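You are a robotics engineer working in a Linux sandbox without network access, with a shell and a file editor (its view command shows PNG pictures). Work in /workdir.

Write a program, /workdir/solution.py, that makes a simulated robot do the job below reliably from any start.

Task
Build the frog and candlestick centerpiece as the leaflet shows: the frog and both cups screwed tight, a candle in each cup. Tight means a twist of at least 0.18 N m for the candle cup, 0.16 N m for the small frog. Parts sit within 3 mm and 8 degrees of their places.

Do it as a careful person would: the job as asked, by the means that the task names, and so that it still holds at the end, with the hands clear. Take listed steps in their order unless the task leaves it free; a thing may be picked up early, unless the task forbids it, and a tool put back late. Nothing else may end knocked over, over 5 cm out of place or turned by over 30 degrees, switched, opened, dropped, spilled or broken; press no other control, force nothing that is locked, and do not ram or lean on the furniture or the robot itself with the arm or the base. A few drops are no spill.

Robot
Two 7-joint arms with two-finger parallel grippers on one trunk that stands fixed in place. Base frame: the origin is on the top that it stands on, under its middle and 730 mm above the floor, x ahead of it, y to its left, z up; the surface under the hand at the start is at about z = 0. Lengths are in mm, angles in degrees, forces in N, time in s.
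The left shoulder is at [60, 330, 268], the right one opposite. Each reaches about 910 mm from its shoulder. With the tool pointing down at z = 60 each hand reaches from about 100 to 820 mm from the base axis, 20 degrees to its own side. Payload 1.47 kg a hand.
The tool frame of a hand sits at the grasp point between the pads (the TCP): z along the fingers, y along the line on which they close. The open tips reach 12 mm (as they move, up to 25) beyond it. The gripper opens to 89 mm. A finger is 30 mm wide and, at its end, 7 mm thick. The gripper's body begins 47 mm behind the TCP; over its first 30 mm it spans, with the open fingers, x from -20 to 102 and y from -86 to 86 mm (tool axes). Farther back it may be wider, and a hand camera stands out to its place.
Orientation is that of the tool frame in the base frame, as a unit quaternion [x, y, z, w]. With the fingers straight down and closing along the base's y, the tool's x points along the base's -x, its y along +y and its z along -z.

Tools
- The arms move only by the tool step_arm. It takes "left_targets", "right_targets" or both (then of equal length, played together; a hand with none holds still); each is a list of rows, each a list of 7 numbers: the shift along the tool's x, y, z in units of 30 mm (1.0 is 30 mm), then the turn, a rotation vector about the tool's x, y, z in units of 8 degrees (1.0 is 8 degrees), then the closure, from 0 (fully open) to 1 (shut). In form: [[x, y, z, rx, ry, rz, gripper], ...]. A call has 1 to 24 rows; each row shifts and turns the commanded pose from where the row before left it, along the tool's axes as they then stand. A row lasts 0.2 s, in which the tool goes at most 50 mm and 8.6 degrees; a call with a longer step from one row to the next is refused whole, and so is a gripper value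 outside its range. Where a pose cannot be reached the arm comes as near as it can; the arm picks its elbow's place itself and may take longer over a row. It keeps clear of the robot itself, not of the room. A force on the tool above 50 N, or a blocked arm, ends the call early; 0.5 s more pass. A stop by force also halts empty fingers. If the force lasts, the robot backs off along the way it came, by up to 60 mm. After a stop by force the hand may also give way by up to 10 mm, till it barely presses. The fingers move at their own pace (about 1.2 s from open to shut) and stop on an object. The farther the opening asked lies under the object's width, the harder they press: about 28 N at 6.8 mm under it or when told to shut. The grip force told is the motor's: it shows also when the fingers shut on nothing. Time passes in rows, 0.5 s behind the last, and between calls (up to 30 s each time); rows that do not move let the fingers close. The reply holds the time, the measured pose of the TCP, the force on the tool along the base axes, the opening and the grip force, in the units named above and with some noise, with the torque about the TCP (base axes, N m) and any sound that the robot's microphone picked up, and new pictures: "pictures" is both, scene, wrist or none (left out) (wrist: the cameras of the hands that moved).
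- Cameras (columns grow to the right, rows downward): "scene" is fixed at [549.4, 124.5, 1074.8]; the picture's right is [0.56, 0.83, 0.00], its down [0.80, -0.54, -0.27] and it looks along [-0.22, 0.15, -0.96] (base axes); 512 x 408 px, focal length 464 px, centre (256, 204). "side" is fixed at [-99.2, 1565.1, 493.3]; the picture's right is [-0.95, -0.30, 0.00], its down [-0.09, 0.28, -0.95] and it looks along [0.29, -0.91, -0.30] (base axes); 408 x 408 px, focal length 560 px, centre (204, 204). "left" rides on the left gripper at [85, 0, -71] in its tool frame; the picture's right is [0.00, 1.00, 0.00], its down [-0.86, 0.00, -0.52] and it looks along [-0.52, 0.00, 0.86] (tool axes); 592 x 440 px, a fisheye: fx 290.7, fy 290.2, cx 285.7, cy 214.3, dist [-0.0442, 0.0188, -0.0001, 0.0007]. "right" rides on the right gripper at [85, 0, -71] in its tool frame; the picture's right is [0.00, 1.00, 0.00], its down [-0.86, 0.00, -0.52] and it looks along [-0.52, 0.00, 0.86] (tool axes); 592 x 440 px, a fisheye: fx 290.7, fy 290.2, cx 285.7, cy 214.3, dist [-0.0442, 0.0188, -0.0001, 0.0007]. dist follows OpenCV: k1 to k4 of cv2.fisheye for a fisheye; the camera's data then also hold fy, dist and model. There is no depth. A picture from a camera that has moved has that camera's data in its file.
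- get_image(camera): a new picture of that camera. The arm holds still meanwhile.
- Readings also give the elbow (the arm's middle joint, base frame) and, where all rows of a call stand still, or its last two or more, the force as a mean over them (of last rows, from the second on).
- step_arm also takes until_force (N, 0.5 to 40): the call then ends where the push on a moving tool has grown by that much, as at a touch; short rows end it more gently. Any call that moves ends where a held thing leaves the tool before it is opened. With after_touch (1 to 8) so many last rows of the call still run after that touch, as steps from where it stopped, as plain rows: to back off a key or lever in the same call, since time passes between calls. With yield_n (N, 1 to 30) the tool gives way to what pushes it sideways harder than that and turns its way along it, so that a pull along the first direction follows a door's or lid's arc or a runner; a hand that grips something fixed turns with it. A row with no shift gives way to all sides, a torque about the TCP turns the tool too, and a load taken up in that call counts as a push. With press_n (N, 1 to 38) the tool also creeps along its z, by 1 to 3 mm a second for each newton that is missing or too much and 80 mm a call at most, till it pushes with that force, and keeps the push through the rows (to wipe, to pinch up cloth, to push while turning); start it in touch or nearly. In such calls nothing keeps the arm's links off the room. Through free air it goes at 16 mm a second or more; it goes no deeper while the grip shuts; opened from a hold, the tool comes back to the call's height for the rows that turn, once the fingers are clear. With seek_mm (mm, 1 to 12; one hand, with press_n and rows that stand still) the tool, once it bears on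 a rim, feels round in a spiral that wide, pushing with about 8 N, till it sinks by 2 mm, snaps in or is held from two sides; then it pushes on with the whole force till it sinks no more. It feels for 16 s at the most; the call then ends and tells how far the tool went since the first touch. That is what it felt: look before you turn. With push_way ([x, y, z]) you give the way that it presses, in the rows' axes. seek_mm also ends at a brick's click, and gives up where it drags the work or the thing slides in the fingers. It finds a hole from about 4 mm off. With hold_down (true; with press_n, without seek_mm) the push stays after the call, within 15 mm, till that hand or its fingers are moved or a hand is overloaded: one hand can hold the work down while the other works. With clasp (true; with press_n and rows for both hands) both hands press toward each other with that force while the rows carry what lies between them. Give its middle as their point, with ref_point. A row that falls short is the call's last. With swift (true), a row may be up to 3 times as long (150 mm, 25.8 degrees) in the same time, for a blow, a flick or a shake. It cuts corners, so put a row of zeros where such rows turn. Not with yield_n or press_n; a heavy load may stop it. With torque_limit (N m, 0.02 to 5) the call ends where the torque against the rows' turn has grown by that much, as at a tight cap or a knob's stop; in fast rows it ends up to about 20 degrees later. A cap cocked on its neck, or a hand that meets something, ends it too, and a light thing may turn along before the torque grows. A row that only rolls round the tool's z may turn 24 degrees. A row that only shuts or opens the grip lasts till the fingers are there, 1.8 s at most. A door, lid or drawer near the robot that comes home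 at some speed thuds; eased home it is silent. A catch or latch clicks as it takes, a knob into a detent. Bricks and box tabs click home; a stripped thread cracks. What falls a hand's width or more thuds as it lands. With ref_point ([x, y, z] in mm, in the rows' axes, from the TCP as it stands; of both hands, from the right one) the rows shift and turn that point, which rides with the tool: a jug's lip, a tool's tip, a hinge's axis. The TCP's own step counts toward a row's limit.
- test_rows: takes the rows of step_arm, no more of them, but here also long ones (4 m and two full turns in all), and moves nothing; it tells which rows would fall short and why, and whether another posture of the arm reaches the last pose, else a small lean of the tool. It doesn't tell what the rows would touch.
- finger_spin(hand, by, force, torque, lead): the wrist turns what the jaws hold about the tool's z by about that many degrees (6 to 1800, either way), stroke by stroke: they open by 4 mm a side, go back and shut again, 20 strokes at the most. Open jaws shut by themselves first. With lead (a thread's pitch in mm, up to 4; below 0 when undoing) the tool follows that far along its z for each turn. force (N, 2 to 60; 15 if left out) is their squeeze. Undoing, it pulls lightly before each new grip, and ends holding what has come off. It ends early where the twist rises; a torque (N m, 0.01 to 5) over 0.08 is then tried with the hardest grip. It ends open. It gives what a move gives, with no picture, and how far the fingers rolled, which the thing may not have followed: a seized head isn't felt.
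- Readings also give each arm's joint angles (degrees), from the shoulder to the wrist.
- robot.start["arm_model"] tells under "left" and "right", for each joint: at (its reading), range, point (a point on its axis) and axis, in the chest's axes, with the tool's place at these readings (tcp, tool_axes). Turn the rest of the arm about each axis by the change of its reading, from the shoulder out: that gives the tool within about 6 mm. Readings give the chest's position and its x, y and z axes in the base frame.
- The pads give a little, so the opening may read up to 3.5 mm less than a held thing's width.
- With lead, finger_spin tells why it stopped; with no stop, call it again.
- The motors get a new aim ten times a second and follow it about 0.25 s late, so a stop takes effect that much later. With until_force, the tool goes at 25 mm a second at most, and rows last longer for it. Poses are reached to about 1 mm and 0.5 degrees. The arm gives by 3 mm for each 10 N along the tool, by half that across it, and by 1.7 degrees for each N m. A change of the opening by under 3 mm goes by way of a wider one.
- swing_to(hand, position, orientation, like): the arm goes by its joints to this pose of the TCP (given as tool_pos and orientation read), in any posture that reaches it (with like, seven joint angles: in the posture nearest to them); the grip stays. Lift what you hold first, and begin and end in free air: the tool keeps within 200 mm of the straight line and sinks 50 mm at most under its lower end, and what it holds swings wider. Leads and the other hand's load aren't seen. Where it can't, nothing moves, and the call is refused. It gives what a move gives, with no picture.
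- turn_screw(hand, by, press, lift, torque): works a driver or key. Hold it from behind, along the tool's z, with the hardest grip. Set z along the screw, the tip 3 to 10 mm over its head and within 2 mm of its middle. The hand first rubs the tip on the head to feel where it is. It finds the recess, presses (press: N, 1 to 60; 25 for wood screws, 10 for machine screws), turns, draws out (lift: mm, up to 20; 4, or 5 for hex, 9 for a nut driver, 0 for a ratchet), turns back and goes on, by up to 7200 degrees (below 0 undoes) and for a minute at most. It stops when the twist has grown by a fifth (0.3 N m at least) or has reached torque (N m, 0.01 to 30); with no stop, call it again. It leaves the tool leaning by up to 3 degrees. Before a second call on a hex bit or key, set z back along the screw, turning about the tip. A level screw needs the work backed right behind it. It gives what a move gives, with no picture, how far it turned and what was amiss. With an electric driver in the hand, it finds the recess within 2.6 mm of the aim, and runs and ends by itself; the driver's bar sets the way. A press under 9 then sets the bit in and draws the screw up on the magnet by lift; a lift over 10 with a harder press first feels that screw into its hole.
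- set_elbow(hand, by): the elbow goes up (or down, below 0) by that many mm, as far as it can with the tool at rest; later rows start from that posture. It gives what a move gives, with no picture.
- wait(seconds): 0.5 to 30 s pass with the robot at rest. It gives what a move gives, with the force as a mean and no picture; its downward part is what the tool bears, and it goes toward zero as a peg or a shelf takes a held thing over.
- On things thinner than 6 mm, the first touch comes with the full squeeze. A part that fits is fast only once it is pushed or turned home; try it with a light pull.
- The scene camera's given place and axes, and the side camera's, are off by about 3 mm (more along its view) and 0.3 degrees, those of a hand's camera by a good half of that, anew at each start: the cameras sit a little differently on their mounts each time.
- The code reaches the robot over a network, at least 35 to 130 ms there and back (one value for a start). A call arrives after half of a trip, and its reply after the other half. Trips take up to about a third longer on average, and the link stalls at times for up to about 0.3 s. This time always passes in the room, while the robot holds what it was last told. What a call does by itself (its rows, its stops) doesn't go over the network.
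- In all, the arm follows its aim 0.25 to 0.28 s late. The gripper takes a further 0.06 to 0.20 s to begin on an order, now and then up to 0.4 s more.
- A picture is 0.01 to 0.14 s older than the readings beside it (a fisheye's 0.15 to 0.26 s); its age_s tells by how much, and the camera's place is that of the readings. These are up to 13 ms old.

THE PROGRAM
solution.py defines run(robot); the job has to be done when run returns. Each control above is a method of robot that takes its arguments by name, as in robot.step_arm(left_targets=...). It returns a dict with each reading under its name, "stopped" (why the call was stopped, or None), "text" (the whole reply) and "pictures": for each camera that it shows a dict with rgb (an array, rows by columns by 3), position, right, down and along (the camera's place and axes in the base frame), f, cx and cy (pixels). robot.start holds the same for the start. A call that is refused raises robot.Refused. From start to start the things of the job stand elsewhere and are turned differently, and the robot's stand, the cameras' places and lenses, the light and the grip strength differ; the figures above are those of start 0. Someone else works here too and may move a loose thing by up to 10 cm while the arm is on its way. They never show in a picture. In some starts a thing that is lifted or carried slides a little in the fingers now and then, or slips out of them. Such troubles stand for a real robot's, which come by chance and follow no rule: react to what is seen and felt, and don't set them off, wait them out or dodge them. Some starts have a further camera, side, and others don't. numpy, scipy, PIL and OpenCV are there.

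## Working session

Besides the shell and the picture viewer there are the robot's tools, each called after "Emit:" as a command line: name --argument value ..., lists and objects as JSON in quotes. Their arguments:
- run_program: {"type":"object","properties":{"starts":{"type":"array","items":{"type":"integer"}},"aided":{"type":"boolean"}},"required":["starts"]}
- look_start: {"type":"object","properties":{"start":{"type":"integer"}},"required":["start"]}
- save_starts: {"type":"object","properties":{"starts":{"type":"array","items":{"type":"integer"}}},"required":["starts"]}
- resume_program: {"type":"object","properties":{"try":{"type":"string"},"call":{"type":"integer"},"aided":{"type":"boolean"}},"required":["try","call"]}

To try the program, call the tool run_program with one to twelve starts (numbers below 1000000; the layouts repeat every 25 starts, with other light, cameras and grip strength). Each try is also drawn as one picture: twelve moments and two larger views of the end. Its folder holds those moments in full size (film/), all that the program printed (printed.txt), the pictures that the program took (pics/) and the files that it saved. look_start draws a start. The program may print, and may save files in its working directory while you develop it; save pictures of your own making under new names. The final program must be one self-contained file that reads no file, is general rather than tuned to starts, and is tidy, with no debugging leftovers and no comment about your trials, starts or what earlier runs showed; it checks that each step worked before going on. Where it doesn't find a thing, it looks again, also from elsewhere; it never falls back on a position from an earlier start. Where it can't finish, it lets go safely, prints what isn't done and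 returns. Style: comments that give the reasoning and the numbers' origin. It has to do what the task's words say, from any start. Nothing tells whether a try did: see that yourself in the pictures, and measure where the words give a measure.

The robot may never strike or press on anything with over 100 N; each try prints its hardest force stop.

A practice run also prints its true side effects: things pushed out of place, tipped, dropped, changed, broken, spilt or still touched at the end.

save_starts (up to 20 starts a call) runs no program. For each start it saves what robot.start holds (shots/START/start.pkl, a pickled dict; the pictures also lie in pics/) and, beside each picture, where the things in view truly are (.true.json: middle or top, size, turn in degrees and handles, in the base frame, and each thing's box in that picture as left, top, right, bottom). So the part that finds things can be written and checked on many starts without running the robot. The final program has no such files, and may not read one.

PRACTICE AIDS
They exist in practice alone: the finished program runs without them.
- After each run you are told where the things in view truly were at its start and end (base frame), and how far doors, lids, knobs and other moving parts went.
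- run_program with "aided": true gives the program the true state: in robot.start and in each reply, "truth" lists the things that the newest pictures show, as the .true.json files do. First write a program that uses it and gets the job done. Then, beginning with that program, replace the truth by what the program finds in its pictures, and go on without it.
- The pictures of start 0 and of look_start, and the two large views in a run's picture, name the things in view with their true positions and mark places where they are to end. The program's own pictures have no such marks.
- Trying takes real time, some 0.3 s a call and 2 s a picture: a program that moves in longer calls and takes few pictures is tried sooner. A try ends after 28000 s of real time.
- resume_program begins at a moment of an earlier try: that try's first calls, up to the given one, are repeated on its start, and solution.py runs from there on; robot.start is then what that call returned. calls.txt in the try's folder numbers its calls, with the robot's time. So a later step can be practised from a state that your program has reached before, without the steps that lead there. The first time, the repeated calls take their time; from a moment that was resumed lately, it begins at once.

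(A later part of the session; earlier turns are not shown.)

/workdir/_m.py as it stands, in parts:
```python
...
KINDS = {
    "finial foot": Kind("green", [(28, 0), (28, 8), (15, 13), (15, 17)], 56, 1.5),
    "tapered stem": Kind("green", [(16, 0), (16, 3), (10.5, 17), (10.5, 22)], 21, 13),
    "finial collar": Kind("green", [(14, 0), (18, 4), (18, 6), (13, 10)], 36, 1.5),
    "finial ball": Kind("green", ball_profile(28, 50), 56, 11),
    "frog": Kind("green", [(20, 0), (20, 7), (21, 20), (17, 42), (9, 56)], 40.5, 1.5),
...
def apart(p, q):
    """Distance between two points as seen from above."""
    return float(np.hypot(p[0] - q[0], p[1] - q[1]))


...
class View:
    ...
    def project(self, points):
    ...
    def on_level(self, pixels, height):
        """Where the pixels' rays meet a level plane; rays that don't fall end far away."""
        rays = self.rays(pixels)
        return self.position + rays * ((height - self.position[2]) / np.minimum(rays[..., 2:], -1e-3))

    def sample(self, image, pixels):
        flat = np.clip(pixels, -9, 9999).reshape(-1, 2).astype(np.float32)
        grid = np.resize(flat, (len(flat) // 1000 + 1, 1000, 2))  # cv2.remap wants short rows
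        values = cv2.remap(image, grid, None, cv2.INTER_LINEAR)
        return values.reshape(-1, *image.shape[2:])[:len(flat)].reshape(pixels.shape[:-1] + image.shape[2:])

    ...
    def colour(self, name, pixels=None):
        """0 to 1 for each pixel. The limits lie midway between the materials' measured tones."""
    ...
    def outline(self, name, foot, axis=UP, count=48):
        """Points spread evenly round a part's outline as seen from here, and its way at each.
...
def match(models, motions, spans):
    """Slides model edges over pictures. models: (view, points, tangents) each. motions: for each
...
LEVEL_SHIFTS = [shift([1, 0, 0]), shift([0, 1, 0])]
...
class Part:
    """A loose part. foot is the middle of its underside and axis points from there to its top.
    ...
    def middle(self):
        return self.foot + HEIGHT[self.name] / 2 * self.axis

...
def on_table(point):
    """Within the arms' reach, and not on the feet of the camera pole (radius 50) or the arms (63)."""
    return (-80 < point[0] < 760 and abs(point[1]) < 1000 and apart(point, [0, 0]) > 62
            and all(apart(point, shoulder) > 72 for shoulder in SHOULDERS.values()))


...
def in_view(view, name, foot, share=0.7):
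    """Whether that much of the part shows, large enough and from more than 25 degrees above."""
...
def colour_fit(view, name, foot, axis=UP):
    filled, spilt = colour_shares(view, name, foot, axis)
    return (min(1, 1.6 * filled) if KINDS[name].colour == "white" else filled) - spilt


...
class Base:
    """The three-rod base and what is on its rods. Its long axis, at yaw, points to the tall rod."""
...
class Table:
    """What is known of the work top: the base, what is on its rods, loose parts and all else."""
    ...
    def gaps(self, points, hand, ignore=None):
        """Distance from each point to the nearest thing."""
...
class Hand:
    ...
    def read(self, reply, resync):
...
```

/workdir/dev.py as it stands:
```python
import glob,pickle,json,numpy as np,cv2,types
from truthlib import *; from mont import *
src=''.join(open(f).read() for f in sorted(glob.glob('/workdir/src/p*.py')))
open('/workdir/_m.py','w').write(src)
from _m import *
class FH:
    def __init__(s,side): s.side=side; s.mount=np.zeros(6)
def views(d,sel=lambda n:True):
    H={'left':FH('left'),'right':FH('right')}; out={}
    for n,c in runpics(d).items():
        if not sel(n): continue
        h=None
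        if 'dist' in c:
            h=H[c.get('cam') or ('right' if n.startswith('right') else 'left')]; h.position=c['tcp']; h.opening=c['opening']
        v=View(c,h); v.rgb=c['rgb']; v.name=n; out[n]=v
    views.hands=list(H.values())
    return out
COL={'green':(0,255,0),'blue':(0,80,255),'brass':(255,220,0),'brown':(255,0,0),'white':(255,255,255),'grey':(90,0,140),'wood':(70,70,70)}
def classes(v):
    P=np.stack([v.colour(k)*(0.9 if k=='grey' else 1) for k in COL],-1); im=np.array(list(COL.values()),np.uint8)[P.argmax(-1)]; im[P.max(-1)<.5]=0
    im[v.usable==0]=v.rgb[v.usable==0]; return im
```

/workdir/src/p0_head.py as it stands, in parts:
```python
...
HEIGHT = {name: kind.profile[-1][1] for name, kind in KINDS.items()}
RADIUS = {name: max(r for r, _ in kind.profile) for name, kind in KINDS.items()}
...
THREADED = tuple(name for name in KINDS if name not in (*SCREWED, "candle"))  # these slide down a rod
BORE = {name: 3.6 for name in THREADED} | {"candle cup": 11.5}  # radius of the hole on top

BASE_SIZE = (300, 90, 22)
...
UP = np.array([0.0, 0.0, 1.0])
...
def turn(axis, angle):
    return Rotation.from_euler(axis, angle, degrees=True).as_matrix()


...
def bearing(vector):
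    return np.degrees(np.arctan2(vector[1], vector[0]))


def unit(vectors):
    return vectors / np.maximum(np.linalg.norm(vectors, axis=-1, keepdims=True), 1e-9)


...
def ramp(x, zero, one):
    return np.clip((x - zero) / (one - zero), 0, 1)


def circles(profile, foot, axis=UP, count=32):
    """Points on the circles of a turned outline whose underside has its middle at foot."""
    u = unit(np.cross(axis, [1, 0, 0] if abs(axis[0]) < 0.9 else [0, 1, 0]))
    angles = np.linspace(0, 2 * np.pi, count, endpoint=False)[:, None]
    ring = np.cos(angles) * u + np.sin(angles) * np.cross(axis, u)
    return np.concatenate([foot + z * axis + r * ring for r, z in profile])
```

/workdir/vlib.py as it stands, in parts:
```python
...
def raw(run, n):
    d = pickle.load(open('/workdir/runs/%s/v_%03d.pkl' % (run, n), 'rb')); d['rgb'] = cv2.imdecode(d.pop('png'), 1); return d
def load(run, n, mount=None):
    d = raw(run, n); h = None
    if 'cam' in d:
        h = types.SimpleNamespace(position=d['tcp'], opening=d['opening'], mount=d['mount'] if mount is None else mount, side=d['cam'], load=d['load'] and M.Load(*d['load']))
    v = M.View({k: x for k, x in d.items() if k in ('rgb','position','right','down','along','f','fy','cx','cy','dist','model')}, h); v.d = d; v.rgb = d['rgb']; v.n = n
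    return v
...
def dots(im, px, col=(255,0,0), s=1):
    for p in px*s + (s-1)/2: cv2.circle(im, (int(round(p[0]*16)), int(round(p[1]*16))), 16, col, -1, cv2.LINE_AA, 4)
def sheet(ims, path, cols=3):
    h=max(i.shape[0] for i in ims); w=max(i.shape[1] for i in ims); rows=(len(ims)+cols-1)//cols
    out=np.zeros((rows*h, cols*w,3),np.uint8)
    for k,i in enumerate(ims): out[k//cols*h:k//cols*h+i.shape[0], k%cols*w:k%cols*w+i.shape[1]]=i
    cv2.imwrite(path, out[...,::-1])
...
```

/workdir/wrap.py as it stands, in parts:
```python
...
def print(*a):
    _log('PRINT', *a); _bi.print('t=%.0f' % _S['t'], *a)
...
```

View /workdir/view/s.png

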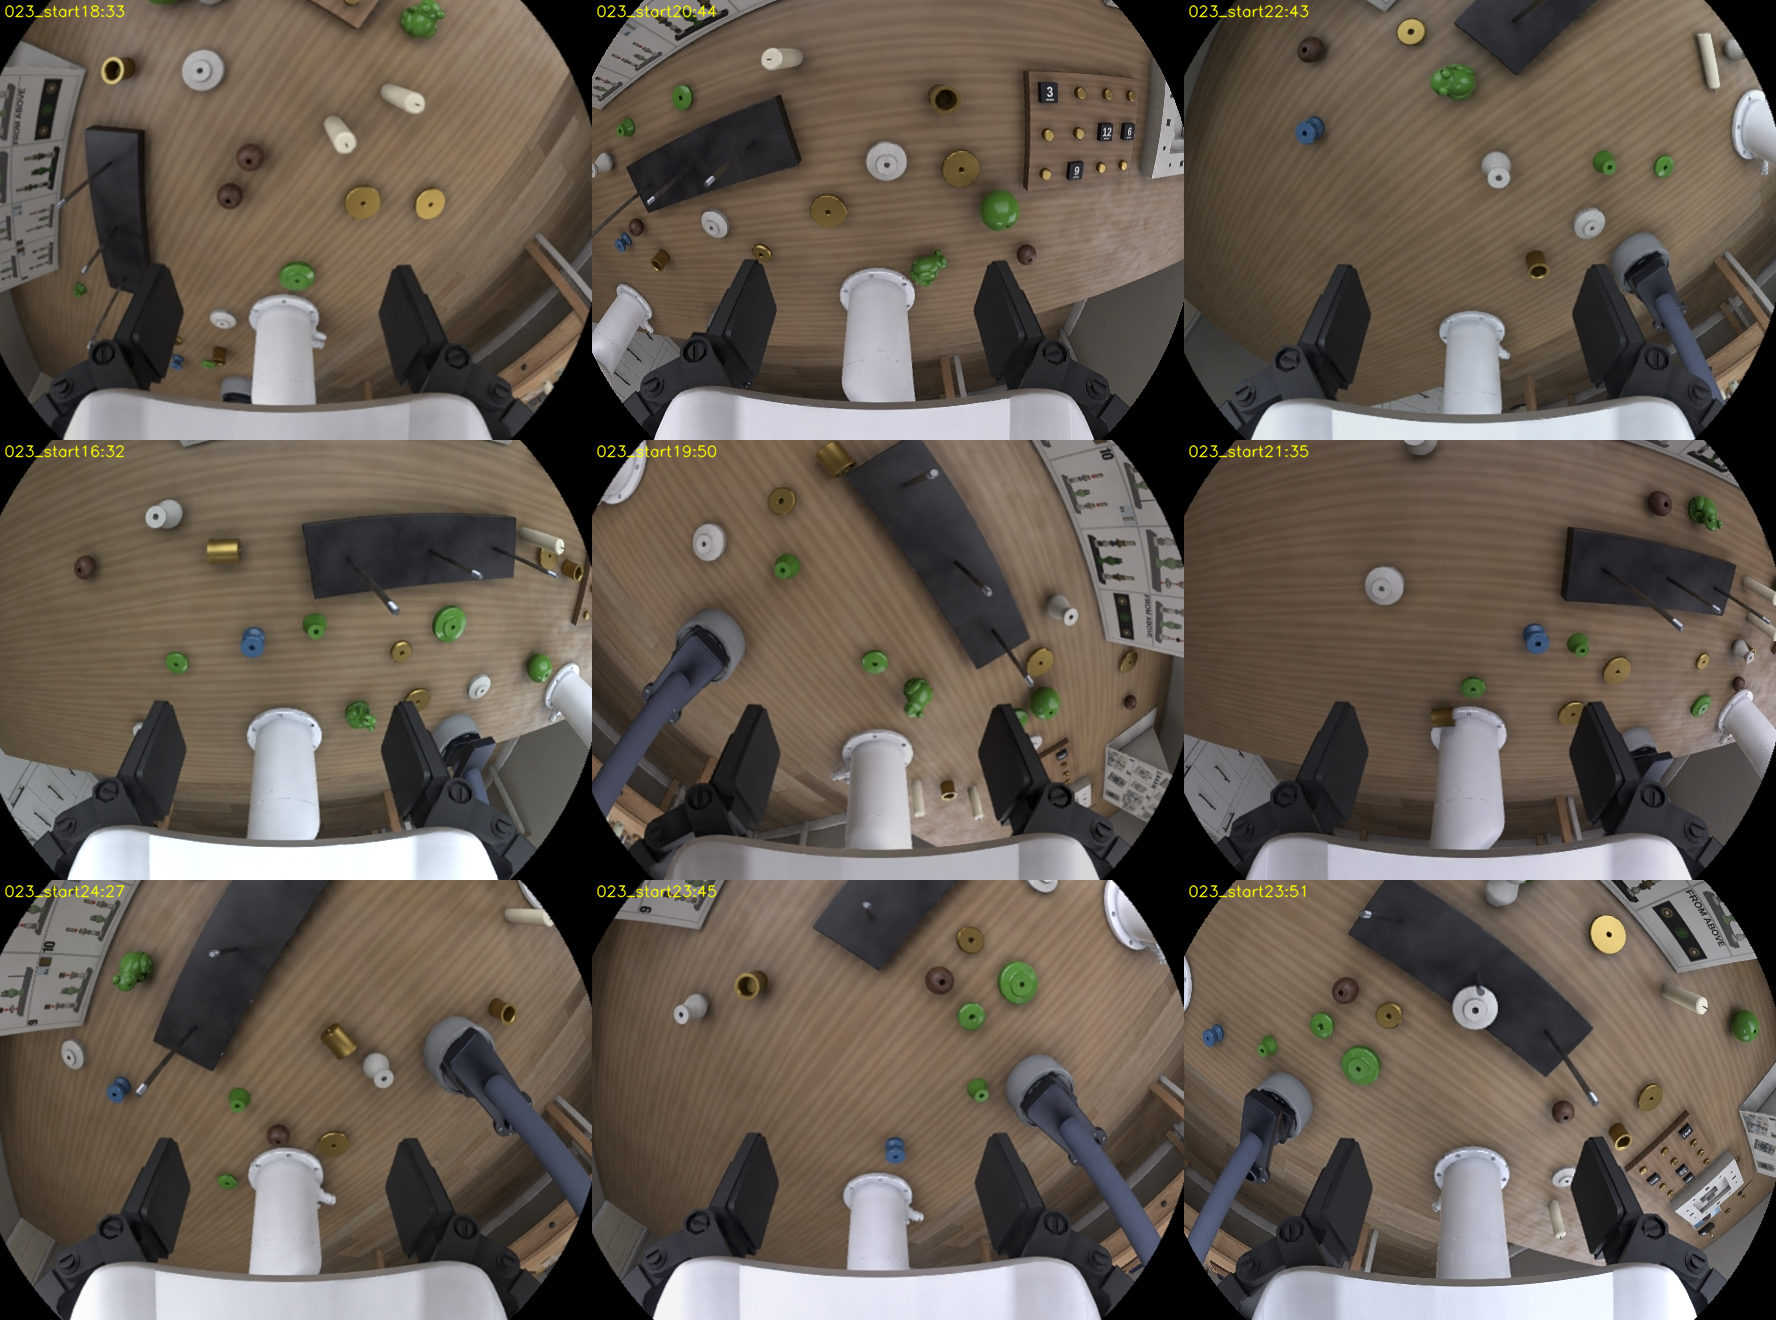

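```bash
cd /workdir; grep -i -B8 -A12 "slipped\|left the tool\|leaves the tool\|no longer" runs/021_start13/log.txt | cut -c1-300 | head -60; grep -n -A14 "DROP finial foot" runs/023_start23/log.txt | cut -c1-200 | head -5;  grep -n "PRINT" runs/023_start23/log.txt runs/023_start20/log.txt runs/023_start24/log.txt
```

```text
 386  698.9     l step n=1 until_force=3 [ 309.6 -140.6   29.3] F [-0.4 -0.7 -0.9] T0.03 op 64.5 0.2 q [20 11] 
 387  699.8     l step n=1 until_force=6 [ 310.6 -139.2   26.2] F [-0.4  0.3  0.8] T-0.01 op 64.5 0.1 q [20 10] 
 388  700.6     l step n=1 until_force=6 [ 310.6 -139.4   24.6] F [-0.2 -0.5  0.5] T0.02 op 64.5 0.1 q [19 11] 
 389  700.6   = still_there pic75 Part(drip pan [ 310.1 -139.7] 0.89) -> True
 390  702.8     l step n=1 [ 310.6 -139.5   25. ] F [ 0.7 -0.1  0.3] T-0.03 op 49.0 26.7 q [19 11] 
 390  702.8   mounts [-0.75  0.14 -0.35 -0.16 -0.07 -0.13] [-4.35  2.03  3.14  0.03 -0.21 -0.08]
 391  703.9     l step n=1 [ 310.3 -138.9   28.5] F [-0.7  0.8 -0.2] T-0.01 op 49.0 26.8 q [20 11] 
 392  705.1     l step n=3 [ 308.8 -139.2   75.1] F [ 0.5  1.  -0.4] T0.00 op 49.0 26.7 q [22  9] 
 393  707.0     l step n=5 [ 310.2 -137.6  266.2] F [-0.2  0.1  0.2] T0.00 op 0.0 19.8 q [25  4] ['heard: thud', 'stopped in row 5 (left hand): the held thing left the tool; the commanded pose is now the measured one']
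 393  707.0 >> look_for drip pan [ 310.2 -137.6  266.2] 
 394  707.9     l step n=1 [ 310.6 -138.   270.7] F [-0.4  0.2 -0.3] T-0.03 op 0.0 20.2 q [25  4] 
 395  713.4     l step n=24 [188.5 705.6 334.5] F [-0.6 -0.1 -1.2] T-0.02 op 0.0 20.6 q [-35  14] 
 396  714.6     l step n=3 [ 59.2 709.3 342.1] F [ 0.5  0.  -0.2] T-0.02 op 0.0 19.9 q [-41  21] 
 397  719.3     r step n=19 [ 282.8 -157.9  267.4] F [-0.7 -1.  -0.1] T0.00 op 88.4 0.1 q [28 79] 
 399  724.2     r step n=16 [ 281.1 -159.   268.1] F [ 0.  -0.6 -0.4] T0.01 op 88.4 0.0 q [ 9 -6] 
 401  728.3     r step n=16 [ 280.7 -158.7  268.1] F [-0.1 -0.6  0.3] T0.02 op 88.4 0.1 q [-10 -93] 
 402  728.3   = unclaimed (pic76, pic77, pic78) drip pan 0.55 -> Part(drip pan [ 317.2 -133.3] 0.89)
 402  728.3 PRINT drip pan: the drip pan slipped out; trying again
 402  728.3 >> pick drip pan tall 
 404  730.6     r step n=1 [ 280.7 -158.7  268. ] F [ 0.   0.3 -0.2] T-0.01 op 63.7 0.1 q [-10 -93] 
 405  734.1     r step n=14 [ 316.2 -133.   268.5] F [ 0.4 -0.1 -0.6] T0.01 op 63.7 0.1 q [ 9 -5] 
 406  736.1     r step n=7 [ 314.7 -134.5   73.1] F [ 0.4 -0.2 -0.6] T0.00 op 63.7 0.1 q [12 -4] 
 406  736.1   = approach [108] -> Way(15.0 right goal [ 317.2 -133.3   24.1] yaw 37 lean 0)
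 407  736.1   = locate pic79 Part(drip pan [ 317.2 -133.3] 0.89) 10 -> [ 318.2 -134.     0. ]
 408  738.7     r step n=1 until_force=3 [ 314.9 -135.5   30.5] F [-0.1  0.3  0.5] T0.02 op 63.7 0.2 q [13 -1] 
 409  739.6     r step n=1 until_force=6 [ 318.  -134.4   25.2] F [ 0.6 -0.1  0.4] T-0.01 op 63.7 0.1 q [13  0] 
 410  740.4     r step n=1 until_force=6 [ 318.8 -133.8   24.1] F [ 0.4 -0.1  0.3] T0.00 op 63.7 0.1 q [12  0] 
 411  740.4   = still_there pic80 Part(drip pan [ 318.2 -134. ] 0.89) -> True
 412  742.6     r step n=1 [ 318.9 -133.8   24.6] F [-0.2  0.3  0.2] T0.03 op 49.0 27.0 q [12 -1] 
 412  742.6   mounts [-0.75  0.14 -0.35 -0.16 -0.07 -0.13] [-4.33  2.11  3.16  0.04 -0.21 -0.08]
96: 115  192.8 DROP finial foot mode 0 at [131.6 -91.9 268.7]
97- 116  198.3     r step n=24 [ 204.4 -661.3  329.5] F [ 0.6 -0.6 -0.5] T-0.02 op 59.8 0.1 q [-44  88] 
98- 117  199.8     r step n=4 [  59.6 -706.6  341.4] F [-0.1  0.1  0. ] T-0.01 op 59.8 0.0 q [-42  96] 
99- 118  205.2     l step n=24 [281.2  12.8 267.7] F [-0.1  0.7 -0.5] T-0.06 op 88.7 0.0 q [39 87] 
100- 120  209.2     l step n=16 [280.8  11.7 269.2] F [0.4 0.1 0.7] T-0.01 op 88.7 0.0 q [25 -7] 
runs/023_start23/log.txt:130: 148  252.2 PRINT spool spindle the spool spindle is not where it was
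runs/023_start23/log.txt:132: 148  252.2 PRINT spool spindle no way there
runs/023_start23/log.txt:134: 148  252.2 PRINT spool spindle no way there
runs/023_start20/log.txt:105: 122  207.8 PRINT spacer ring the spacer ring is not where it was
runs/023_start20/log.txt:107: 122  207.8 PRINT spacer ring no way there
runs/023_start20/log.txt:109: 122  207.8 PRINT spacer ring no way there
runs/023_start24/log.txt:81:  99  195.0 PRINT candle the candle is not where it was
runs/023_start24/log.txt:158: 171  325.2 PRINT finial collar the finial collar is not where it was
runs/023_start24/log.txt:160: 171  325.2 PRINT finial collar no way there
runs/023_start24/log.txt:162: 171  325.2 PRINT finial collar no way there
```

```bash
cd /workdir; cat > t_fall.py <<'EOF'
from vlib import *
import ast, sys, time
def cases():
    out=[]
    for d in sorted(glob.glob('runs/023_*')):
        run=d[5:]; at=None
        for l in open(d+'/log.txt'):
            m=re.search(r'DROP (.*) mode \d at \[(.*)\]',l)
            if m: at=np.array(m.group(2).split(),float)
            m=re.search(r'(DROPPED2?) (.*?) (\[[\d, ]*\]) (.*)',l)
            if m:
                c=dict(run=run,name=m.group(2),pics=ast.literal_eval(m.group(3)),truth=ast.literal_eval(m.group(4)),at=at)
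                if m.group(1)=='DROPPED2':
                    c['truth']=[t for t in c['truth'] if out[-1]['truth'] and apart(t['centre'],out[-1]['truth'][0]['centre'])<20]; c['first']=out[-1]['pics']; out[-1]=c
                else: out.append(c)
    return out
def table_of(run,n):
    d=raw(run,n); t=M.Table.__new__(M.Table); t.base=M.Base(*d['base'],d['stacks']); t.parts=[M.Part(a,b,0,c) for a,b,c in d['parts']]; t.leaflets=[]; return t
if __name__=='__main__':
    for name in KINDS:
        r,z=np.array(KINDS[name].profile).T
        fine=np.linspace(0,z[-1],50); zc=np.average(fine,weights=np.interp(fine,z,r)**2)
        t=np.radians(np.arange(-1,182))[:,None]
        h=(r*np.abs(np.sin(t))-(z-zc)*np.cos(t)).max(1)
        i=np.flatnonzero((h[1:-1]<h[:-2])&(h[1:-1]<=h[2:]))
        print(name,'zc %.1f'%zc,[(int(k),round(float(h[k+1]+(z[-1]/2-zc)*np.cos(np.radians(k))),1)) for k in i])
    print(len(cases()))
EOF
python3 t_fall.py
```

```text
finial foot zc 6.5 [(0, 8.5), (90, 28.0), (180, 8.5)]
tapered stem zc 9.0 [(0, 11.0), (106, 13.2), (180, 11.0)]
finial collar zc 4.9 [(0, 5.0), (90, 18.0), (180, 5.0)]
finial ball zc 25.0 [(0, 25.0), (40, 27.3), (63, 27.6), (81, 27.7), (99, 27.7), (117, 27.6), (140, 27.3), (180, 25.0)]
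frog zc 23.4 [(0, 28.0), (100, 19.3), (180, 28.0)]
round foot zc 6.4 [(0, 9.0), (90, 25.0), (180, 9.0)]
ball bead zc 14.5 [(0, 14.5), (43, 16.7), (64, 16.8), (82, 16.8), (98, 16.8), (116, 16.8), (137, 16.7), (180, 14.5)]
vase spindle zc 22.7 [(0, 26.0), (98, 15.8), (180, 26.0)]
spacer ring zc 4.5 [(0, 4.5), (90, 17.0), (180, 4.5)]
spool spindle zc 15.0 [(0, 15.0), (90, 15.0), (180, 15.0)]
drip pan zc 6.4 [(0, 5.5), (90, 25.0), (180, 5.5)]
candle cup zc 17.2 [(0, 17.0), (88, 16.1), (180, 17.0)]
candle zc 40.1 [(0, 40.0), (90, 11.0), (180, 40.0)]
69
```

```bash
cd /workdir; cp -r src old/src_023; python3 - <<'EOF'
import re
p='src/p0_head.py'; s=open(p).read()
s=s.replace('''BORE = {name''','''TWO_WAY = ("finial collar", "finial ball", "ball bead", "spacer ring", "spool spindle")  # both ends alike
BORE = {name''')
open(p,'w').write(s)
EOF
cat > proto_fall.py <<'EOF'
from t_fall import *
def rests(name):
    radii, heights = np.array(KINDS[name].profile).T
    levels = np.linspace(0, heights[-1], 50)
    centre = np.average(levels, weights=np.interp(levels, heights, radii) ** 2)
    tilts = np.radians(np.arange(-1, 182))[:, None]
    lift = (radii * np.abs(np.sin(tilts)) - (heights - centre) * np.cos(tilts)).max(1)
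    for tilt in np.flatnonzero((lift[1:-1] < lift[:-2]) & (lift[1:-1] <= lift[2:])):
        if tilt <= 90 or name not in TWO_WAY:
            for azimuth in range(0, 360, 15) if tilt % 180 else [0]:
                axis = turn("z", azimuth) @ turn("y", tilt) @ UP
                yield axis, lift[tilt + 1] + (HEIGHT[name] / 2 - centre) * axis[2]

def patches(view, colour):
    mask = cv2.morphologyEx(((view.colour(colour) > 0.5) & (view.usable > 0)).astype(np.uint8), cv2.MORPH_OPEN, np.ones((3, 3)))
    _, _, stats, middles = cv2.connectedComponentsWithStats(mask)
    return [(area, middle) for area, middle in zip(stats[1:, cv2.CC_STAT_AREA], middles[1:]) if area >= 25]

def hole_shows(view, name, foot, axis):
    top = (view.position - foot) @ axis > HEIGHT[name] / 2
    mouth, out = foot + top * HEIGHT[name] * axis, axis * (1 if top else -1)
    if unit(view.position - mouth) @ out < 0.3 or name == 'candle' or (name == 'frog' and top): return 0
    radius = BORE.get(name, 3) if top else 3.6
    shifts = np.mgrid[-2:3, -2:3].reshape(2, -1, 1).T[0, :, None] * 0.75
    inside, outside = (view.sample(view.tones, view.project(circles([(r, 0)], mouth, axis, 16)) + shifts)[..., 0].mean(1) for r in (radius - 1.8, radius + 2))
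    return ramp((outside - inside).max(), 0.1, 0.5)

def fit_pose(views, name, middle, axis, span=12):
    foot = middle - HEIGHT[name] / 2 * axis
    for span in (span, 2):
        step, shares = match([(view, *view.outline(name, foot, axis)) for view in views], LEVEL_SHIFTS, [span] * 2)
        foot = foot + [*step, 0]
    e=np.mean(shares); c=np.mean([colour_fit(view, name, foot, axis) for view in views]); h=np.mean([hole_shows(view, name, foot, axis) for view in views])
    p=Part(name, foot, (e + c) / 2 + 0.2 * h, axis); p.terms=(e,c,h)
    return p

def level(table, point):
    local = (point - table.base.middle) @ turn("z", table.base.yaw)
    return BASE_SIZE[2] * (np.abs(local[:2]) < np.array(BASE_SIZE[:2]) / 2).all()

def sight_fallen(views, name, table):
    tried, parts = [], []
    low = min(h for _, h in rests(name))
    for view in views:
        for area, pixel in patches(view, KINDS[name].colour):
            floor = level(table, view.on_level(pixel, BASE_SIZE[2] + low))
            at = view.on_level(pixel, floor + low)
            size = area * (np.linalg.norm(at - view.position) / view.lens['f']) ** 2 / (2 * RADIUS[name] * HEIGHT[name])
            if not (on_table(at) and in_view(view, name, at, 0.5)) or size < 0.15 or table.gaps(at, None) < 2 or any(apart(at, o) < 12 for o in tried): continue
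            tried.append(at)
            near = sorted((v for v in views if in_view(v, name, at * [1, 1, 0], 0.5)), key=lambda v: np.linalg.norm(v.position - at))[:3]
            if not near: continue
            fits = sorted((fit_pose(near, name, view.on_level(pixel, floor + height), axis) for axis, height in rests(name)), key=lambda p: -p.score)
            fits[0].others = fits; fits[0].size = size; fits[0].views = near
            parts.append(fits[0])
    return sorted((p for p in parts if table.gaps(p.middle(), None) > 4), key=lambda p: -p.score)
tilt=lambda p: np.degrees(np.arccos(np.clip(p.axis[2],-1,1)))
def one(c):
    views=[load(c['run'],n) for n in c['pics']]; table=table_of(c['run'],c['pics'][0])
    t0=time.time(); ps=sight_fallen(views,c['name'],table); dt=time.time()-t0
    tr=c['truth'] and c['truth'][0]
    s='%s %-13s %d %4.1fs truth %s | '%(c['run'][9:],c['name'],c['pics'][0],dt,tr and (tr['centre'],tr.get('tilt'),tr.get('yaw')))
    im=None
    for k,p in enumerate(ps[:3]):
        s+='%s t%.0f a%.0f %.2f '%(p.middle().round(),tilt(p),bearing(p.axis),p.score)
        if k==0:
            o=next((q for q in p.others if abs(q.axis@p.axis)<0.9 or (q.axis@p.axis<0 and c['name'] not in TWO_WAY)),p)
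            s+='(e%.2f c%.2f h%.2f; alt t%.0f a%.0f %.2f) '%(*p.terms,tilt(o),bearing(o.axis),o.score)
            ims=[]
            for v in p.views:
                m=v.project(p.middle()); im=cv2.resize(v.rgb,None,fx=2,fy=2,interpolation=cv2.INTER_CUBIC); dots(im,v.project(v.outline(p.name,p.foot,p.axis,24)[0]),(255,0,0),2); dots(im,v.project(p.foot+np.outer([HEIGHT[p.name]+3,HEIGHT[p.name]+6],p.axis)),(0,255,255),2)
                ims.append(cv2.getRectSubPix(im,(130,130),tuple((2*m).tolist())))
            im=lab(np.hstack(ims),'%s %d %.2f'%(c['run'][9:],c['pics'][0],p.score))
    return s,im
if __name__=='__main__':
    from multiprocessing import Pool
    cv2.setNumThreads(1); np.set_printoptions(precision=0,suppress=True)
    cs=sorted(cases(),key=lambda c:c['name'])
    R=Pool(4).map(one,cs,1)
    for s,_ in R: print(s)
    sheet([im for _,im in R if im is not None],'view/s.png',5)
EOF
nproc; time OMP_NUM_THREADS=1 python3 proto_fall.py
```

```text
2
14 ball bead     41  8.7s truth ([357.0, -172.0, 15.0], 0, 84.0) | [747.  49.  17.] t82 a-165 0.33 (e0.22 c0.22 h0.57; alt t82 a-135 0.32) [728. -52.  17.] t82 a135 0.22 
15 ball bead     26  6.7s truth ([183.0, 107.0, 16.0], 163, 37.0) | [182. 106.  14.] t0 a0 0.91 (e0.63 c0.82 h0.94; alt t64 a120 0.89) 
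16 ball bead     49  6.5s truth ([205.0, 751.0, 15.0], 180, 21.0) | [205. 751.  14.] t0 a0 1.02 (e0.78 c0.87 h1.00; alt t43 a90 0.87) 
17 ball bead     26  6.6s truth ([373.0, 220.0, 17.0], 127, 173.0) | [374. 220.  17.] t43 a15 0.96 (e0.72 c0.94 h0.66; alt t64 a90 0.88) 
18 ball bead     42 12.8s truth ([301.0, -505.0, 15.0], 180, 10.0) | [ 302. -505.   14.] t0 a0 1.08 (e0.80 c0.95 h1.00; alt t43 a90 0.89) [ 367. -511.   17.] t43 a105 0.14 
19 ball bead     31 11.0s truth ([433.0, 215.0, 15.0], 180, -83.0) | [434. 215.  14.] t0 a0 1.08 (e0.82 c0.94 h1.00; alt t43 a75 0.89) [ 745. -109.   17.] t64 a-30 0.35 
2 ball bead     49  7.1s truth ([563.0, -293.0, 17.0], 141, -27.0) | [ 563. -293.   17.] t43 a-75 1.01 (e0.83 c0.95 h0.61; alt t43 a-30 1.01) 
22 ball bead     47  9.1s truth ([502.0, 62.0, 15.0], 180, -110.0) | [502.  62.  14.] t0 a0 0.99 (e0.68 c0.90 h1.00; alt t64 a90 0.87) [ 718. -208.   17.] t82 a150 0.53 
24 ball bead     47 13.6s truth ([393.0, -224.0, 17.0], 137, 160.0) | [ 393. -224.   17.] t43 a-150 1.02 (e0.75 c0.88 h1.00; alt t43 a-105 0.96) [ 220. -925.   17.] t64 a60 0.75 [340. -99.  17.] t43 a0 0.32 
15 candle        41 16.3s truth ([211.0, -118.0, 11.0], 90, 105.0) | [ 215. -118.   11.] t90 a-165 0.93 (e0.86 c1.00 h0.00; alt t90 a15 0.93) [580.  93.  11.] t90 a30 0.31 [664. 117.  40.] t180 a0 0.27 
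22 candle        36 23.2s truth ([216.0, -264.0, 11.0], 90, -107.0) | [ 219. -266.   11.] t90 a165 0.86 (e0.71 c1.00 h0.00; alt t90 a-15 0.85) [ 537. -725.   11.] t90 a0 0.75 [ 420. -529.   40.] t180 a0 0.51 
24 candle        37 24.6s truth ([202.0, -84.0, 11.0], 90, 32.0) | [  65. -217.   40.] t0 a0 0.88 (e0.77 c0.98 h0.00; alt t180 a0 0.87) [  64. -217.   40.] t0 a0 0.87 [  65. -217.   40.] t0 a0 0.87 
16 candle cup    31  7.1s truth [] | [375. 362.  16.] t88 a75 0.81 (e0.61 c0.97 h0.08; alt t88 a-90 0.75) [119. 119.  16.] t88 a-165 0.77 [115. 107.  16.] t88 a-15 0.67 
19 candle cup    49  6.7s truth [] | [ 376. -301.   16.] t88 a-30 0.83 (e0.51 c0.93 h0.55; alt t88 a-120 0.81) [290.  71.  16.] t88 a-90 0.77 [ 563. -442.   16.] t88 a-120 0.69 
21 candle cup    34  3.8s truth [] | [203. 111.  16.] t88 a-90 0.89 (e0.61 c0.94 h0.58; alt t88 a180 0.83) [109. 164.  16.] t88 a-120 0.74 [203. -98.  16.] t88 a-120 0.61 
24 candle cup    26  6.7s truth [] | [148.  91.  16.] t88 a165 0.83 (e0.70 c0.97 h0.00; alt t88 a-15 0.80) [ 45. 223.  16.] t88 a-75 0.75 [ 282. -268.   16.] t88 a165 0.65 
15 drip pan      46 18.3s truth ([482.0, -242.0, 6.0], 0, 177.0) | [ 482. -242.    6.] t0 a0 1.14 (e0.88 c1.00 h1.00; alt t180 a0 1.02) [ 251. -468.   25.] t90 a-15 0.40 [ 373. -447.   25.] t90 a-45 0.34 
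17 drip pan      60 10.8s truth ([462.0, -252.0, 6.0], 0, 144.0) | [ 462. -253.    6.] t0 a0 1.17 (e0.95 c1.00 h1.00; alt t180 a0 1.03) [ 305. -494.    6.] t180 a0 0.38 [ 363. -551.    6.] t180 a0 0.37 
19 drip pan      54 15.5s truth ([558.0, -457.0, 6.0], 0, 9.0) | [ 558. -457.    6.] t0 a0 1.12 (e0.85 c1.00 h1.00; alt t180 a0 1.01) [295.  91.  25.] t90 a-150 0.47 [ 309. -586.   25.] t90 a180 0.46 
2 drip pan      39 14.4s truth ([533.0, -384.0, 6.0], 0, 97.0) | [ 533. -384.    6.] t0 a0 1.10 (e0.81 c1.00 h1.00; alt t180 a0 0.99) [ 264. -604.   25.] t90 a-90 0.44 [ 250. -493.    6.] t180 a0 0.42 
21 drip pan      39  5.8s truth ([196.0, 104.0, 6.0], 0, 27.0) | [195. 104.   6.] t0 a0 1.15 (e0.90 c1.00 h1.00; alt t180 a0 1.00) [118. 367.  25.] t90 a-150 0.46 [ 306. -408.    6.] t0 a0 0.35 
14 finial ball   26  8.9s truth ([537.0, -368.0, 25.0], 0, 87.0) | [ 537. -368.   25.] t0 a0 1.07 (e0.73 c1.00 h1.00; alt t81 a135 0.86) [211. -69.  25.] t0 a0 0.67 
15 finial ball   36 23.6s truth ([207.0, 24.0, 25.0], 0, 80.0) | [207.  23.  25.] t0 a0 1.08 (e0.76 c1.00 h1.00; alt t63 a180 0.87) [412.  15.  27.] t40 a-165 0.58 [180. 259.  28.] t63 a-90 0.31 
16 finial ball   54 12.6s truth ([221.0, -54.0, 25.0], 0, 21.0) | [221. -54.  25.] t0 a0 1.09 (e0.80 c1.00 h0.95; alt t81 a-90 0.89) [248.  58.  27.] t40 a-165 0.60 
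17 finial ball   47 14.7s truth ([688.0, -464.0, 28.0], 82, -89.0) | [ 688. -465.   28.] t81 a-30 0.98 (e0.85 c1.00 h0.27; alt t40 a0 0.94) [266.   5.  28.] t81 a120 0.59 [ 160. -138.   27.] t40 a105 0.56 
18 finial ball   26 17.3s truth ([441.0, -719.0, 25.0], 180, -72.0) | [ 440. -718.   25.] t0 a0 1.11 (e0.82 c1.00 h1.00; alt t40 a-90 0.89) [ 112. -438.   27.] t40 a-75 0.56 [ 113. -100.   28.] t81 a90 0.32 
19 finial ball   44 20.3s truth ([360.0, -388.0, 25.0], 0, 17.0) | [ 360. -388.   25.] t0 a0 1.10 (e0.81 c0.98 h1.00; alt t81 a120 0.88) [ 172. -168.   27.] t40 a-30 0.47 [165.  -0.  28.] t81 a-60 0.37 
2 finial ball   34 12.8s truth ([552.0, -559.0, 28.0], 114, -179.0) | [ 552. -559.   28.] t63 a105 1.12 (e0.85 c1.00 h0.95; alt t40 a-75 0.94) [ 144. -410.   27.] t40 a-30 0.60 
20 finial ball   31 15.6s truth ([212.0, -522.0, 28.0], 35, 29.0) | [ 212. -521.   27.] t40 a-165 1.13 (e0.86 c1.00 h1.00; alt t63 a-30 0.94) [ 522. -428.   27.] t40 a-150 0.71 [ 423. -164.   27.] t40 a-60 0.42 
14 finial collar 31 14.1s truth ([440.0, 460.0, 5.0], 0, -52.0) | [440. 459.   5.] t0 a0 1.13 (e0.86 c1.00 h1.00; alt t90 a105 0.55) [567. -71.  18.] t90 a-135 0.55 [668. 157.  18.] t90 a-105 0.49 
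15 finial collar 51 20.7s truth ([270.0, 197.0, 5.0], 0, -41.0) | [270. 197.   5.] t0 a0 1.08 (e0.78 c0.98 h1.00; alt t90 a90 0.44) [541.  57.  18.] t90 a-15 0.48 [546.  59.  18.] t90 a15 0.47 
16 finial collar 41  7.2s truth ([250.0, 465.0, 5.0], 0, 156.0) | [250. 465.   5.] t0 a0 1.12 (e0.84 c1.00 h1.00; alt t90 a-30 0.51) [554. -15.  18.] t90 a30 0.50 [552. 107.  18.] t90 a150 0.46 
17 finial collar 34 12.0s truth ([265.0, 9.0, 5.0], 0, 150.0) | [265.   9.   5.] t0 a0 1.15 (e0.90 c1.00 h1.00; alt t90 a0 0.45) [ 548. -101.   18.] t90 a150 0.45 [ 559. -213.   18.] t90 a0 0.44 
2 finial collar 26 11.0s truth ([87.0, 61.0, 16.0], 180, -41.0) | [565. -93.  18.] t90 a75 0.45 (e0.38 c0.52 h0.00; alt t90 a180 0.38) [557. -87.  18.] t90 a-165 0.45 [ 582. -211.   18.] t90 a90 0.40 
21 finial collar 54  9.6s truth ([320.0, 322.0, 5.0], 180, -169.0) | [320. 322.   5.] t0 a0 1.14 (e0.88 c1.00 h1.00; alt t90 a-135 0.44) [549.  -6.  18.] t90 a165 0.59 [ 564. -141.   18.] t90 a45 0.56 
22 finial collar 52 18.1s truth ([142.0, -114.0, 5.0], 0, -122.0) | [ 141. -115.    5.] t0 a0 1.12 (e0.84 c1.00 h1.00; alt t90 a-135 0.64) [389.  32.  18.] t90 a-120 0.54 [ 550. -233.   18.] t90 a165 0.44 
23 finial collar 26 10.3s truth ([156.0, -12.0, 5.0], 180, -76.0) | [156. -12.   5.] t0 a0 1.13 (e0.85 c1.00 h1.00; alt t90 a180 0.57) [ 548. -192.   18.] t90 a-90 0.51 [ 547. -192.   18.] t90 a75 0.50 
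18 finial foot   47  9.7s truth ([146.0, -563.0, 9.0], 0, -104.0) | [ 146. -563.    8.] t0 a0 1.12 (e0.83 c1.00 h1.00; alt t180 a0 0.97) [ 178. -823.   28.] t90 a-165 0.57 [ 549. -408.   28.] t90 a-150 0.42 
19 finial foot   26  8.2s truth ([306.0, -408.0, 9.0], 0, 10.0) | [ 530. -187.   28.] t90 a-165 0.37 (e0.28 c0.17 h0.70; alt t90 a45 0.36) [ 563. -304.   28.] t90 a-90 0.36 [ 563. -304.   28.] t90 a-90 0.35 
20 finial foot   48 23.5s truth ([533.0, -416.0, 9.0], 0, -58.0) | [ 533. -416.    8.] t0 a0 1.10 (e0.80 c1.00 h1.00; alt t180 a0 0.95) [ 135. -419.   28.] t90 a15 0.62 [ 527. -178.   28.] t90 a-135 0.38 
21 finial foot   49  8.5s truth ([266.0, -11.0, 9.0], 180, 42.0) | [267. -11.   8.] t180 a0 1.15 (e0.89 c1.00 h1.00; alt t0 a0 0.89) [547.  21.  28.] t90 a15 0.45 [563.  21.   8.] t180 a0 0.42 
23 finial foot   39 10.6s truth ([136.0, -87.0, 9.0], 0, -113.0) | [135. -88.   8.] t0 a0 1.14 (e0.89 c1.00 h1.00; alt t180 a0 1.03) [139. -87.   8.] t180 a0 0.83 [ 549. -198.   28.] t90 a-45 0.39 
18 frog          32  6.2s truth [] | [ 176. -827.   28.] t0 a0 0.65 (e0.45 c0.86 h0.00; alt t100 a90 0.62) [ 115. -111.   19.] t100 a75 0.51 
20 frog          43  9.9s truth [] | [ 121. -413.   19.] t100 a135 0.63 (e0.39 c0.86 h0.00; alt t100 a-45 0.62) [ 542. -197.   28.] t180 a0 0.45 [ 455. -135.   19.] t100 a-165 0.41 
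22 frog          42  3.9s truth [] | [398.  42.  28.] t0 a0 0.62 (e0.38 c0.86 h0.00; alt t100 a15 0.53) [ 120. -106.   19.] t100 a0 0.38 
14 round foot    36  8.9s truth ([563.0, 379.0, 9.0], 180, 130.0) | [563. 379.   9.] t180 a0 1.03 (e0.71 c0.94 h1.00; alt t0 a0 0.62) [283. -68.  25.] t90 a-30 0.49 [570. 182.  25.] t90 a75 0.22 
16 round foot    26 10.8s truth ([87.0, 585.0, 9.0], 180, 119.0) | [ 87. 585.   9.] t180 a0 1.13 (e0.86 c1.00 h1.00; alt t0 a0 0.73) [342. 211.  47.] t90 a-150 0.51 [360. 261.  31.] t180 a0 0.39 
18 round foot    52 24.3s truth ([363.0, -638.0, 9.0], 0, 61.0) | [ 364. -638.    9.] t0 a0 1.06 (e0.72 c1.00 h1.00; alt t180 a0 0.95) [ 541. -557.    9.] t0 a0 0.60 [ 311. -902.   25.] t90 a15 0.53 
2 round foot    44 23.6s truth ([193.0, -178.0, 9.0], 0, -122.0) | [ 192. -179.    9.] t0 a0 1.06 (e0.72 c1.00 h1.00; alt t180 a0 0.92) [ 222. -450.   25.] t90 a180 0.65 [396. 368.  25.] t90 a165 0.61 
20 round foot    26 25.0s truth ([293.0, -382.0, 9.0], 0, -167.0) | [ 293. -382.    9.] t0 a0 1.05 (e0.71 c1.00 h1.00; alt t180 a0 0.92) [ 529. -158.   25.] t90 a45 0.55 [ 303. -693.   25.] t90 a-150 0.45 
23 round foot    50 29.5s truth [] | [ 290. -163.   31.] t0 a0 1.07 (e0.74 c0.99 h1.00; alt t180 a0 0.87) [ 542. -203.   25.] t90 a-105 0.53 [  59. -569.   25.] t90 a-15 0.47 
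24 round foot    31 31.7s truth ([351.0, -235.0, 9.0], 0, -10.0) | [ 351. -235.    9.] t0 a0 1.07 (e0.73 c1.00 h1.00; alt t180 a0 0.95) [ 69. 107.   9.] t0 a0 0.76 [ 195. -462.   25.] t90 a-165 0.56 
14 spacer ring   54  3.8s truth ([281.0, 261.0, 5.0], 180, -62.0) | [282. 261.   4.] t0 a0 1.10 (e0.81 c1.00 h1.00; alt t90 a105 0.56) [635. 234.  17.] t90 a150 0.27 
15 spacer ring   31 11.9s truth ([253.0, -80.0, 5.0], 180, -173.0) | [253. -81.   4.] t0 a0 1.14 (e0.87 c1.00 h1.00; alt t90 a-75 0.42) [ 320. -362.   17.] t90 a45 0.54 [ 365. -366.   17.] t90 a150 0.49 
21 spacer ring   44 10.9s truth ([205.0, -97.0, 5.0], 0, -162.0) | [205. -97.   4.] t0 a0 1.15 (e0.91 c1.00 h1.00; alt t90 a-75 0.41) [ 258. -573.   17.] t90 a-165 0.42 [ 365. -442.   17.] t90 a-165 0.39 
22 spacer ring   31  4.3s truth ([476.0, 38.0, 5.0], 0, -80.0) | [476.  38.   4.] t0 a0 0.91 (e0.66 c0.75 h1.00; alt t90 a-45 0.36) [477.  37.   4.] t0 a0 0.83 
23 spacer ring   44  2.8s truth [] | [219. -86.   4.] t0 a0 1.12 (e0.84 c1.00 h1.00; alt t90 a60 0.52) 
24 spacer ring   42  7.9s truth ([378.0, 29.0, 5.0], 180, -141.0) | [378.  29.   4.] t0 a0 1.12 (e0.84 c1.00 h1.00; alt t90 a180 0.41) [137.  95.  17.] t90 a165 0.61 [668.  44.  17.] t90 a0 0.44 
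14 spool spindle 49  1.7s truth ([467.0, 374.0, 15.0], 90, 150.0) | [468. 374.  15.] t90 a60 0.80 (e0.62 c0.98 h0.00; alt t0 a0 0.63) 
17 spool spindle 55  3.2s truth ([288.0, -103.0, 15.0], 0, 154.0) | [ 289. -104.   15.] t0 a0 1.10 (e0.80 c1.00 h1.00; alt t90 a60 0.71) [-43.  83.  15.] t0 a0 0.17 
18 spool spindle 37  4.6s truth ([215.0, -55.0, 15.0], 0, -22.0) | [215. -55.  15.] t0 a0 1.14 (e0.89 c1.00 h1.00; alt t90 a-45 0.60) [-16.  73.  15.] t90 a-90 0.23 [-56.  40.  15.] t90 a45 0.16 
20 spool spindle 36  2.5s truth ([248.0, 168.0, 15.0], 0, 59.0) | [248. 169.  15.] t0 a0 1.12 (e0.85 c1.00 h1.00; alt t90 a135 0.64) [-83. -17.  15.] t90 a75 0.27 
16 tapered stem  36 15.6s truth ([176.0, 208.0, 11.0], 0, 78.0) | [174. 208.  11.] t0 a0 1.11 (e0.82 c1.00 h1.00; alt t180 a0 0.81) [558.  13.  13.] t106 a45 0.51 [557. 130.  13.] t106 a15 0.49 
22 tapered stem  26  6.3s truth ([197.0, -33.0, 11.0], 0, 176.0) | [196. -34.  11.] t0 a0 1.09 (e0.78 c1.00 h1.00; alt t106 a120 0.70) [ 566. -230.   11.] t0 a0 0.53 [ 584. -344.   13.] t106 a30 0.42 
17 vase spindle  39 18.2s truth ([142.0, -226.0, 16.0], 99, -26.0) | [ 142. -226.   16.] t98 a15 0.87 (e0.74 c1.00 h0.00; alt t98 a-15 0.79) [ 227. -472.   16.] t98 a75 0.71 [ 535. -230.   16.] t98 a30 0.63 
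19 vase spindle  39 14.9s truth ([587.0, 171.0, 16.0], 99, -59.0) | [587. 171.  16.] t98 a-150 0.83 (e0.65 c1.00 h0.00; alt t98 a30 0.71) [ 363. -150.   48.] t0 a0 0.47 [ 318. -168.   38.] t98 a-75 0.42 
2 vase spindle  54 15.1s truth ([287.0, 18.0, 22.0], 60, -118.0) | [280.  12.  16.] t98 a-75 0.70 (e0.40 c1.00 h0.00; alt t98 a-15 0.69) [560. -92.  16.] t98 a105 0.53 [ 261. -433.   16.] t98 a120 0.50 
21 vase spindle  29 11.6s truth ([243.0, -187.0, 26.0], 0, -139.0) | [ 243. -188.   26.] t0 a0 1.07 (e0.75 c1.00 h1.00; alt t180 a0 0.91) [ 293. -216.   16.] t98 a-120 0.38 [613.  51.  16.] t98 a-135 0.37 
23 vase spindle  34  6.9s truth ([420.0, -104.0, 27.0], 36, 14.0) | [ 424. -107.   16.] t98 a-15 0.75 (e0.49 c1.00 h0.00; alt t98 a45 0.74) [  43. -568.   16.] t98 a75 0.48 [ 485. -382.   26.] t0 a0 0.37 
real	3m40.948s
user	7m9.414s
sys	0m1.263s
```

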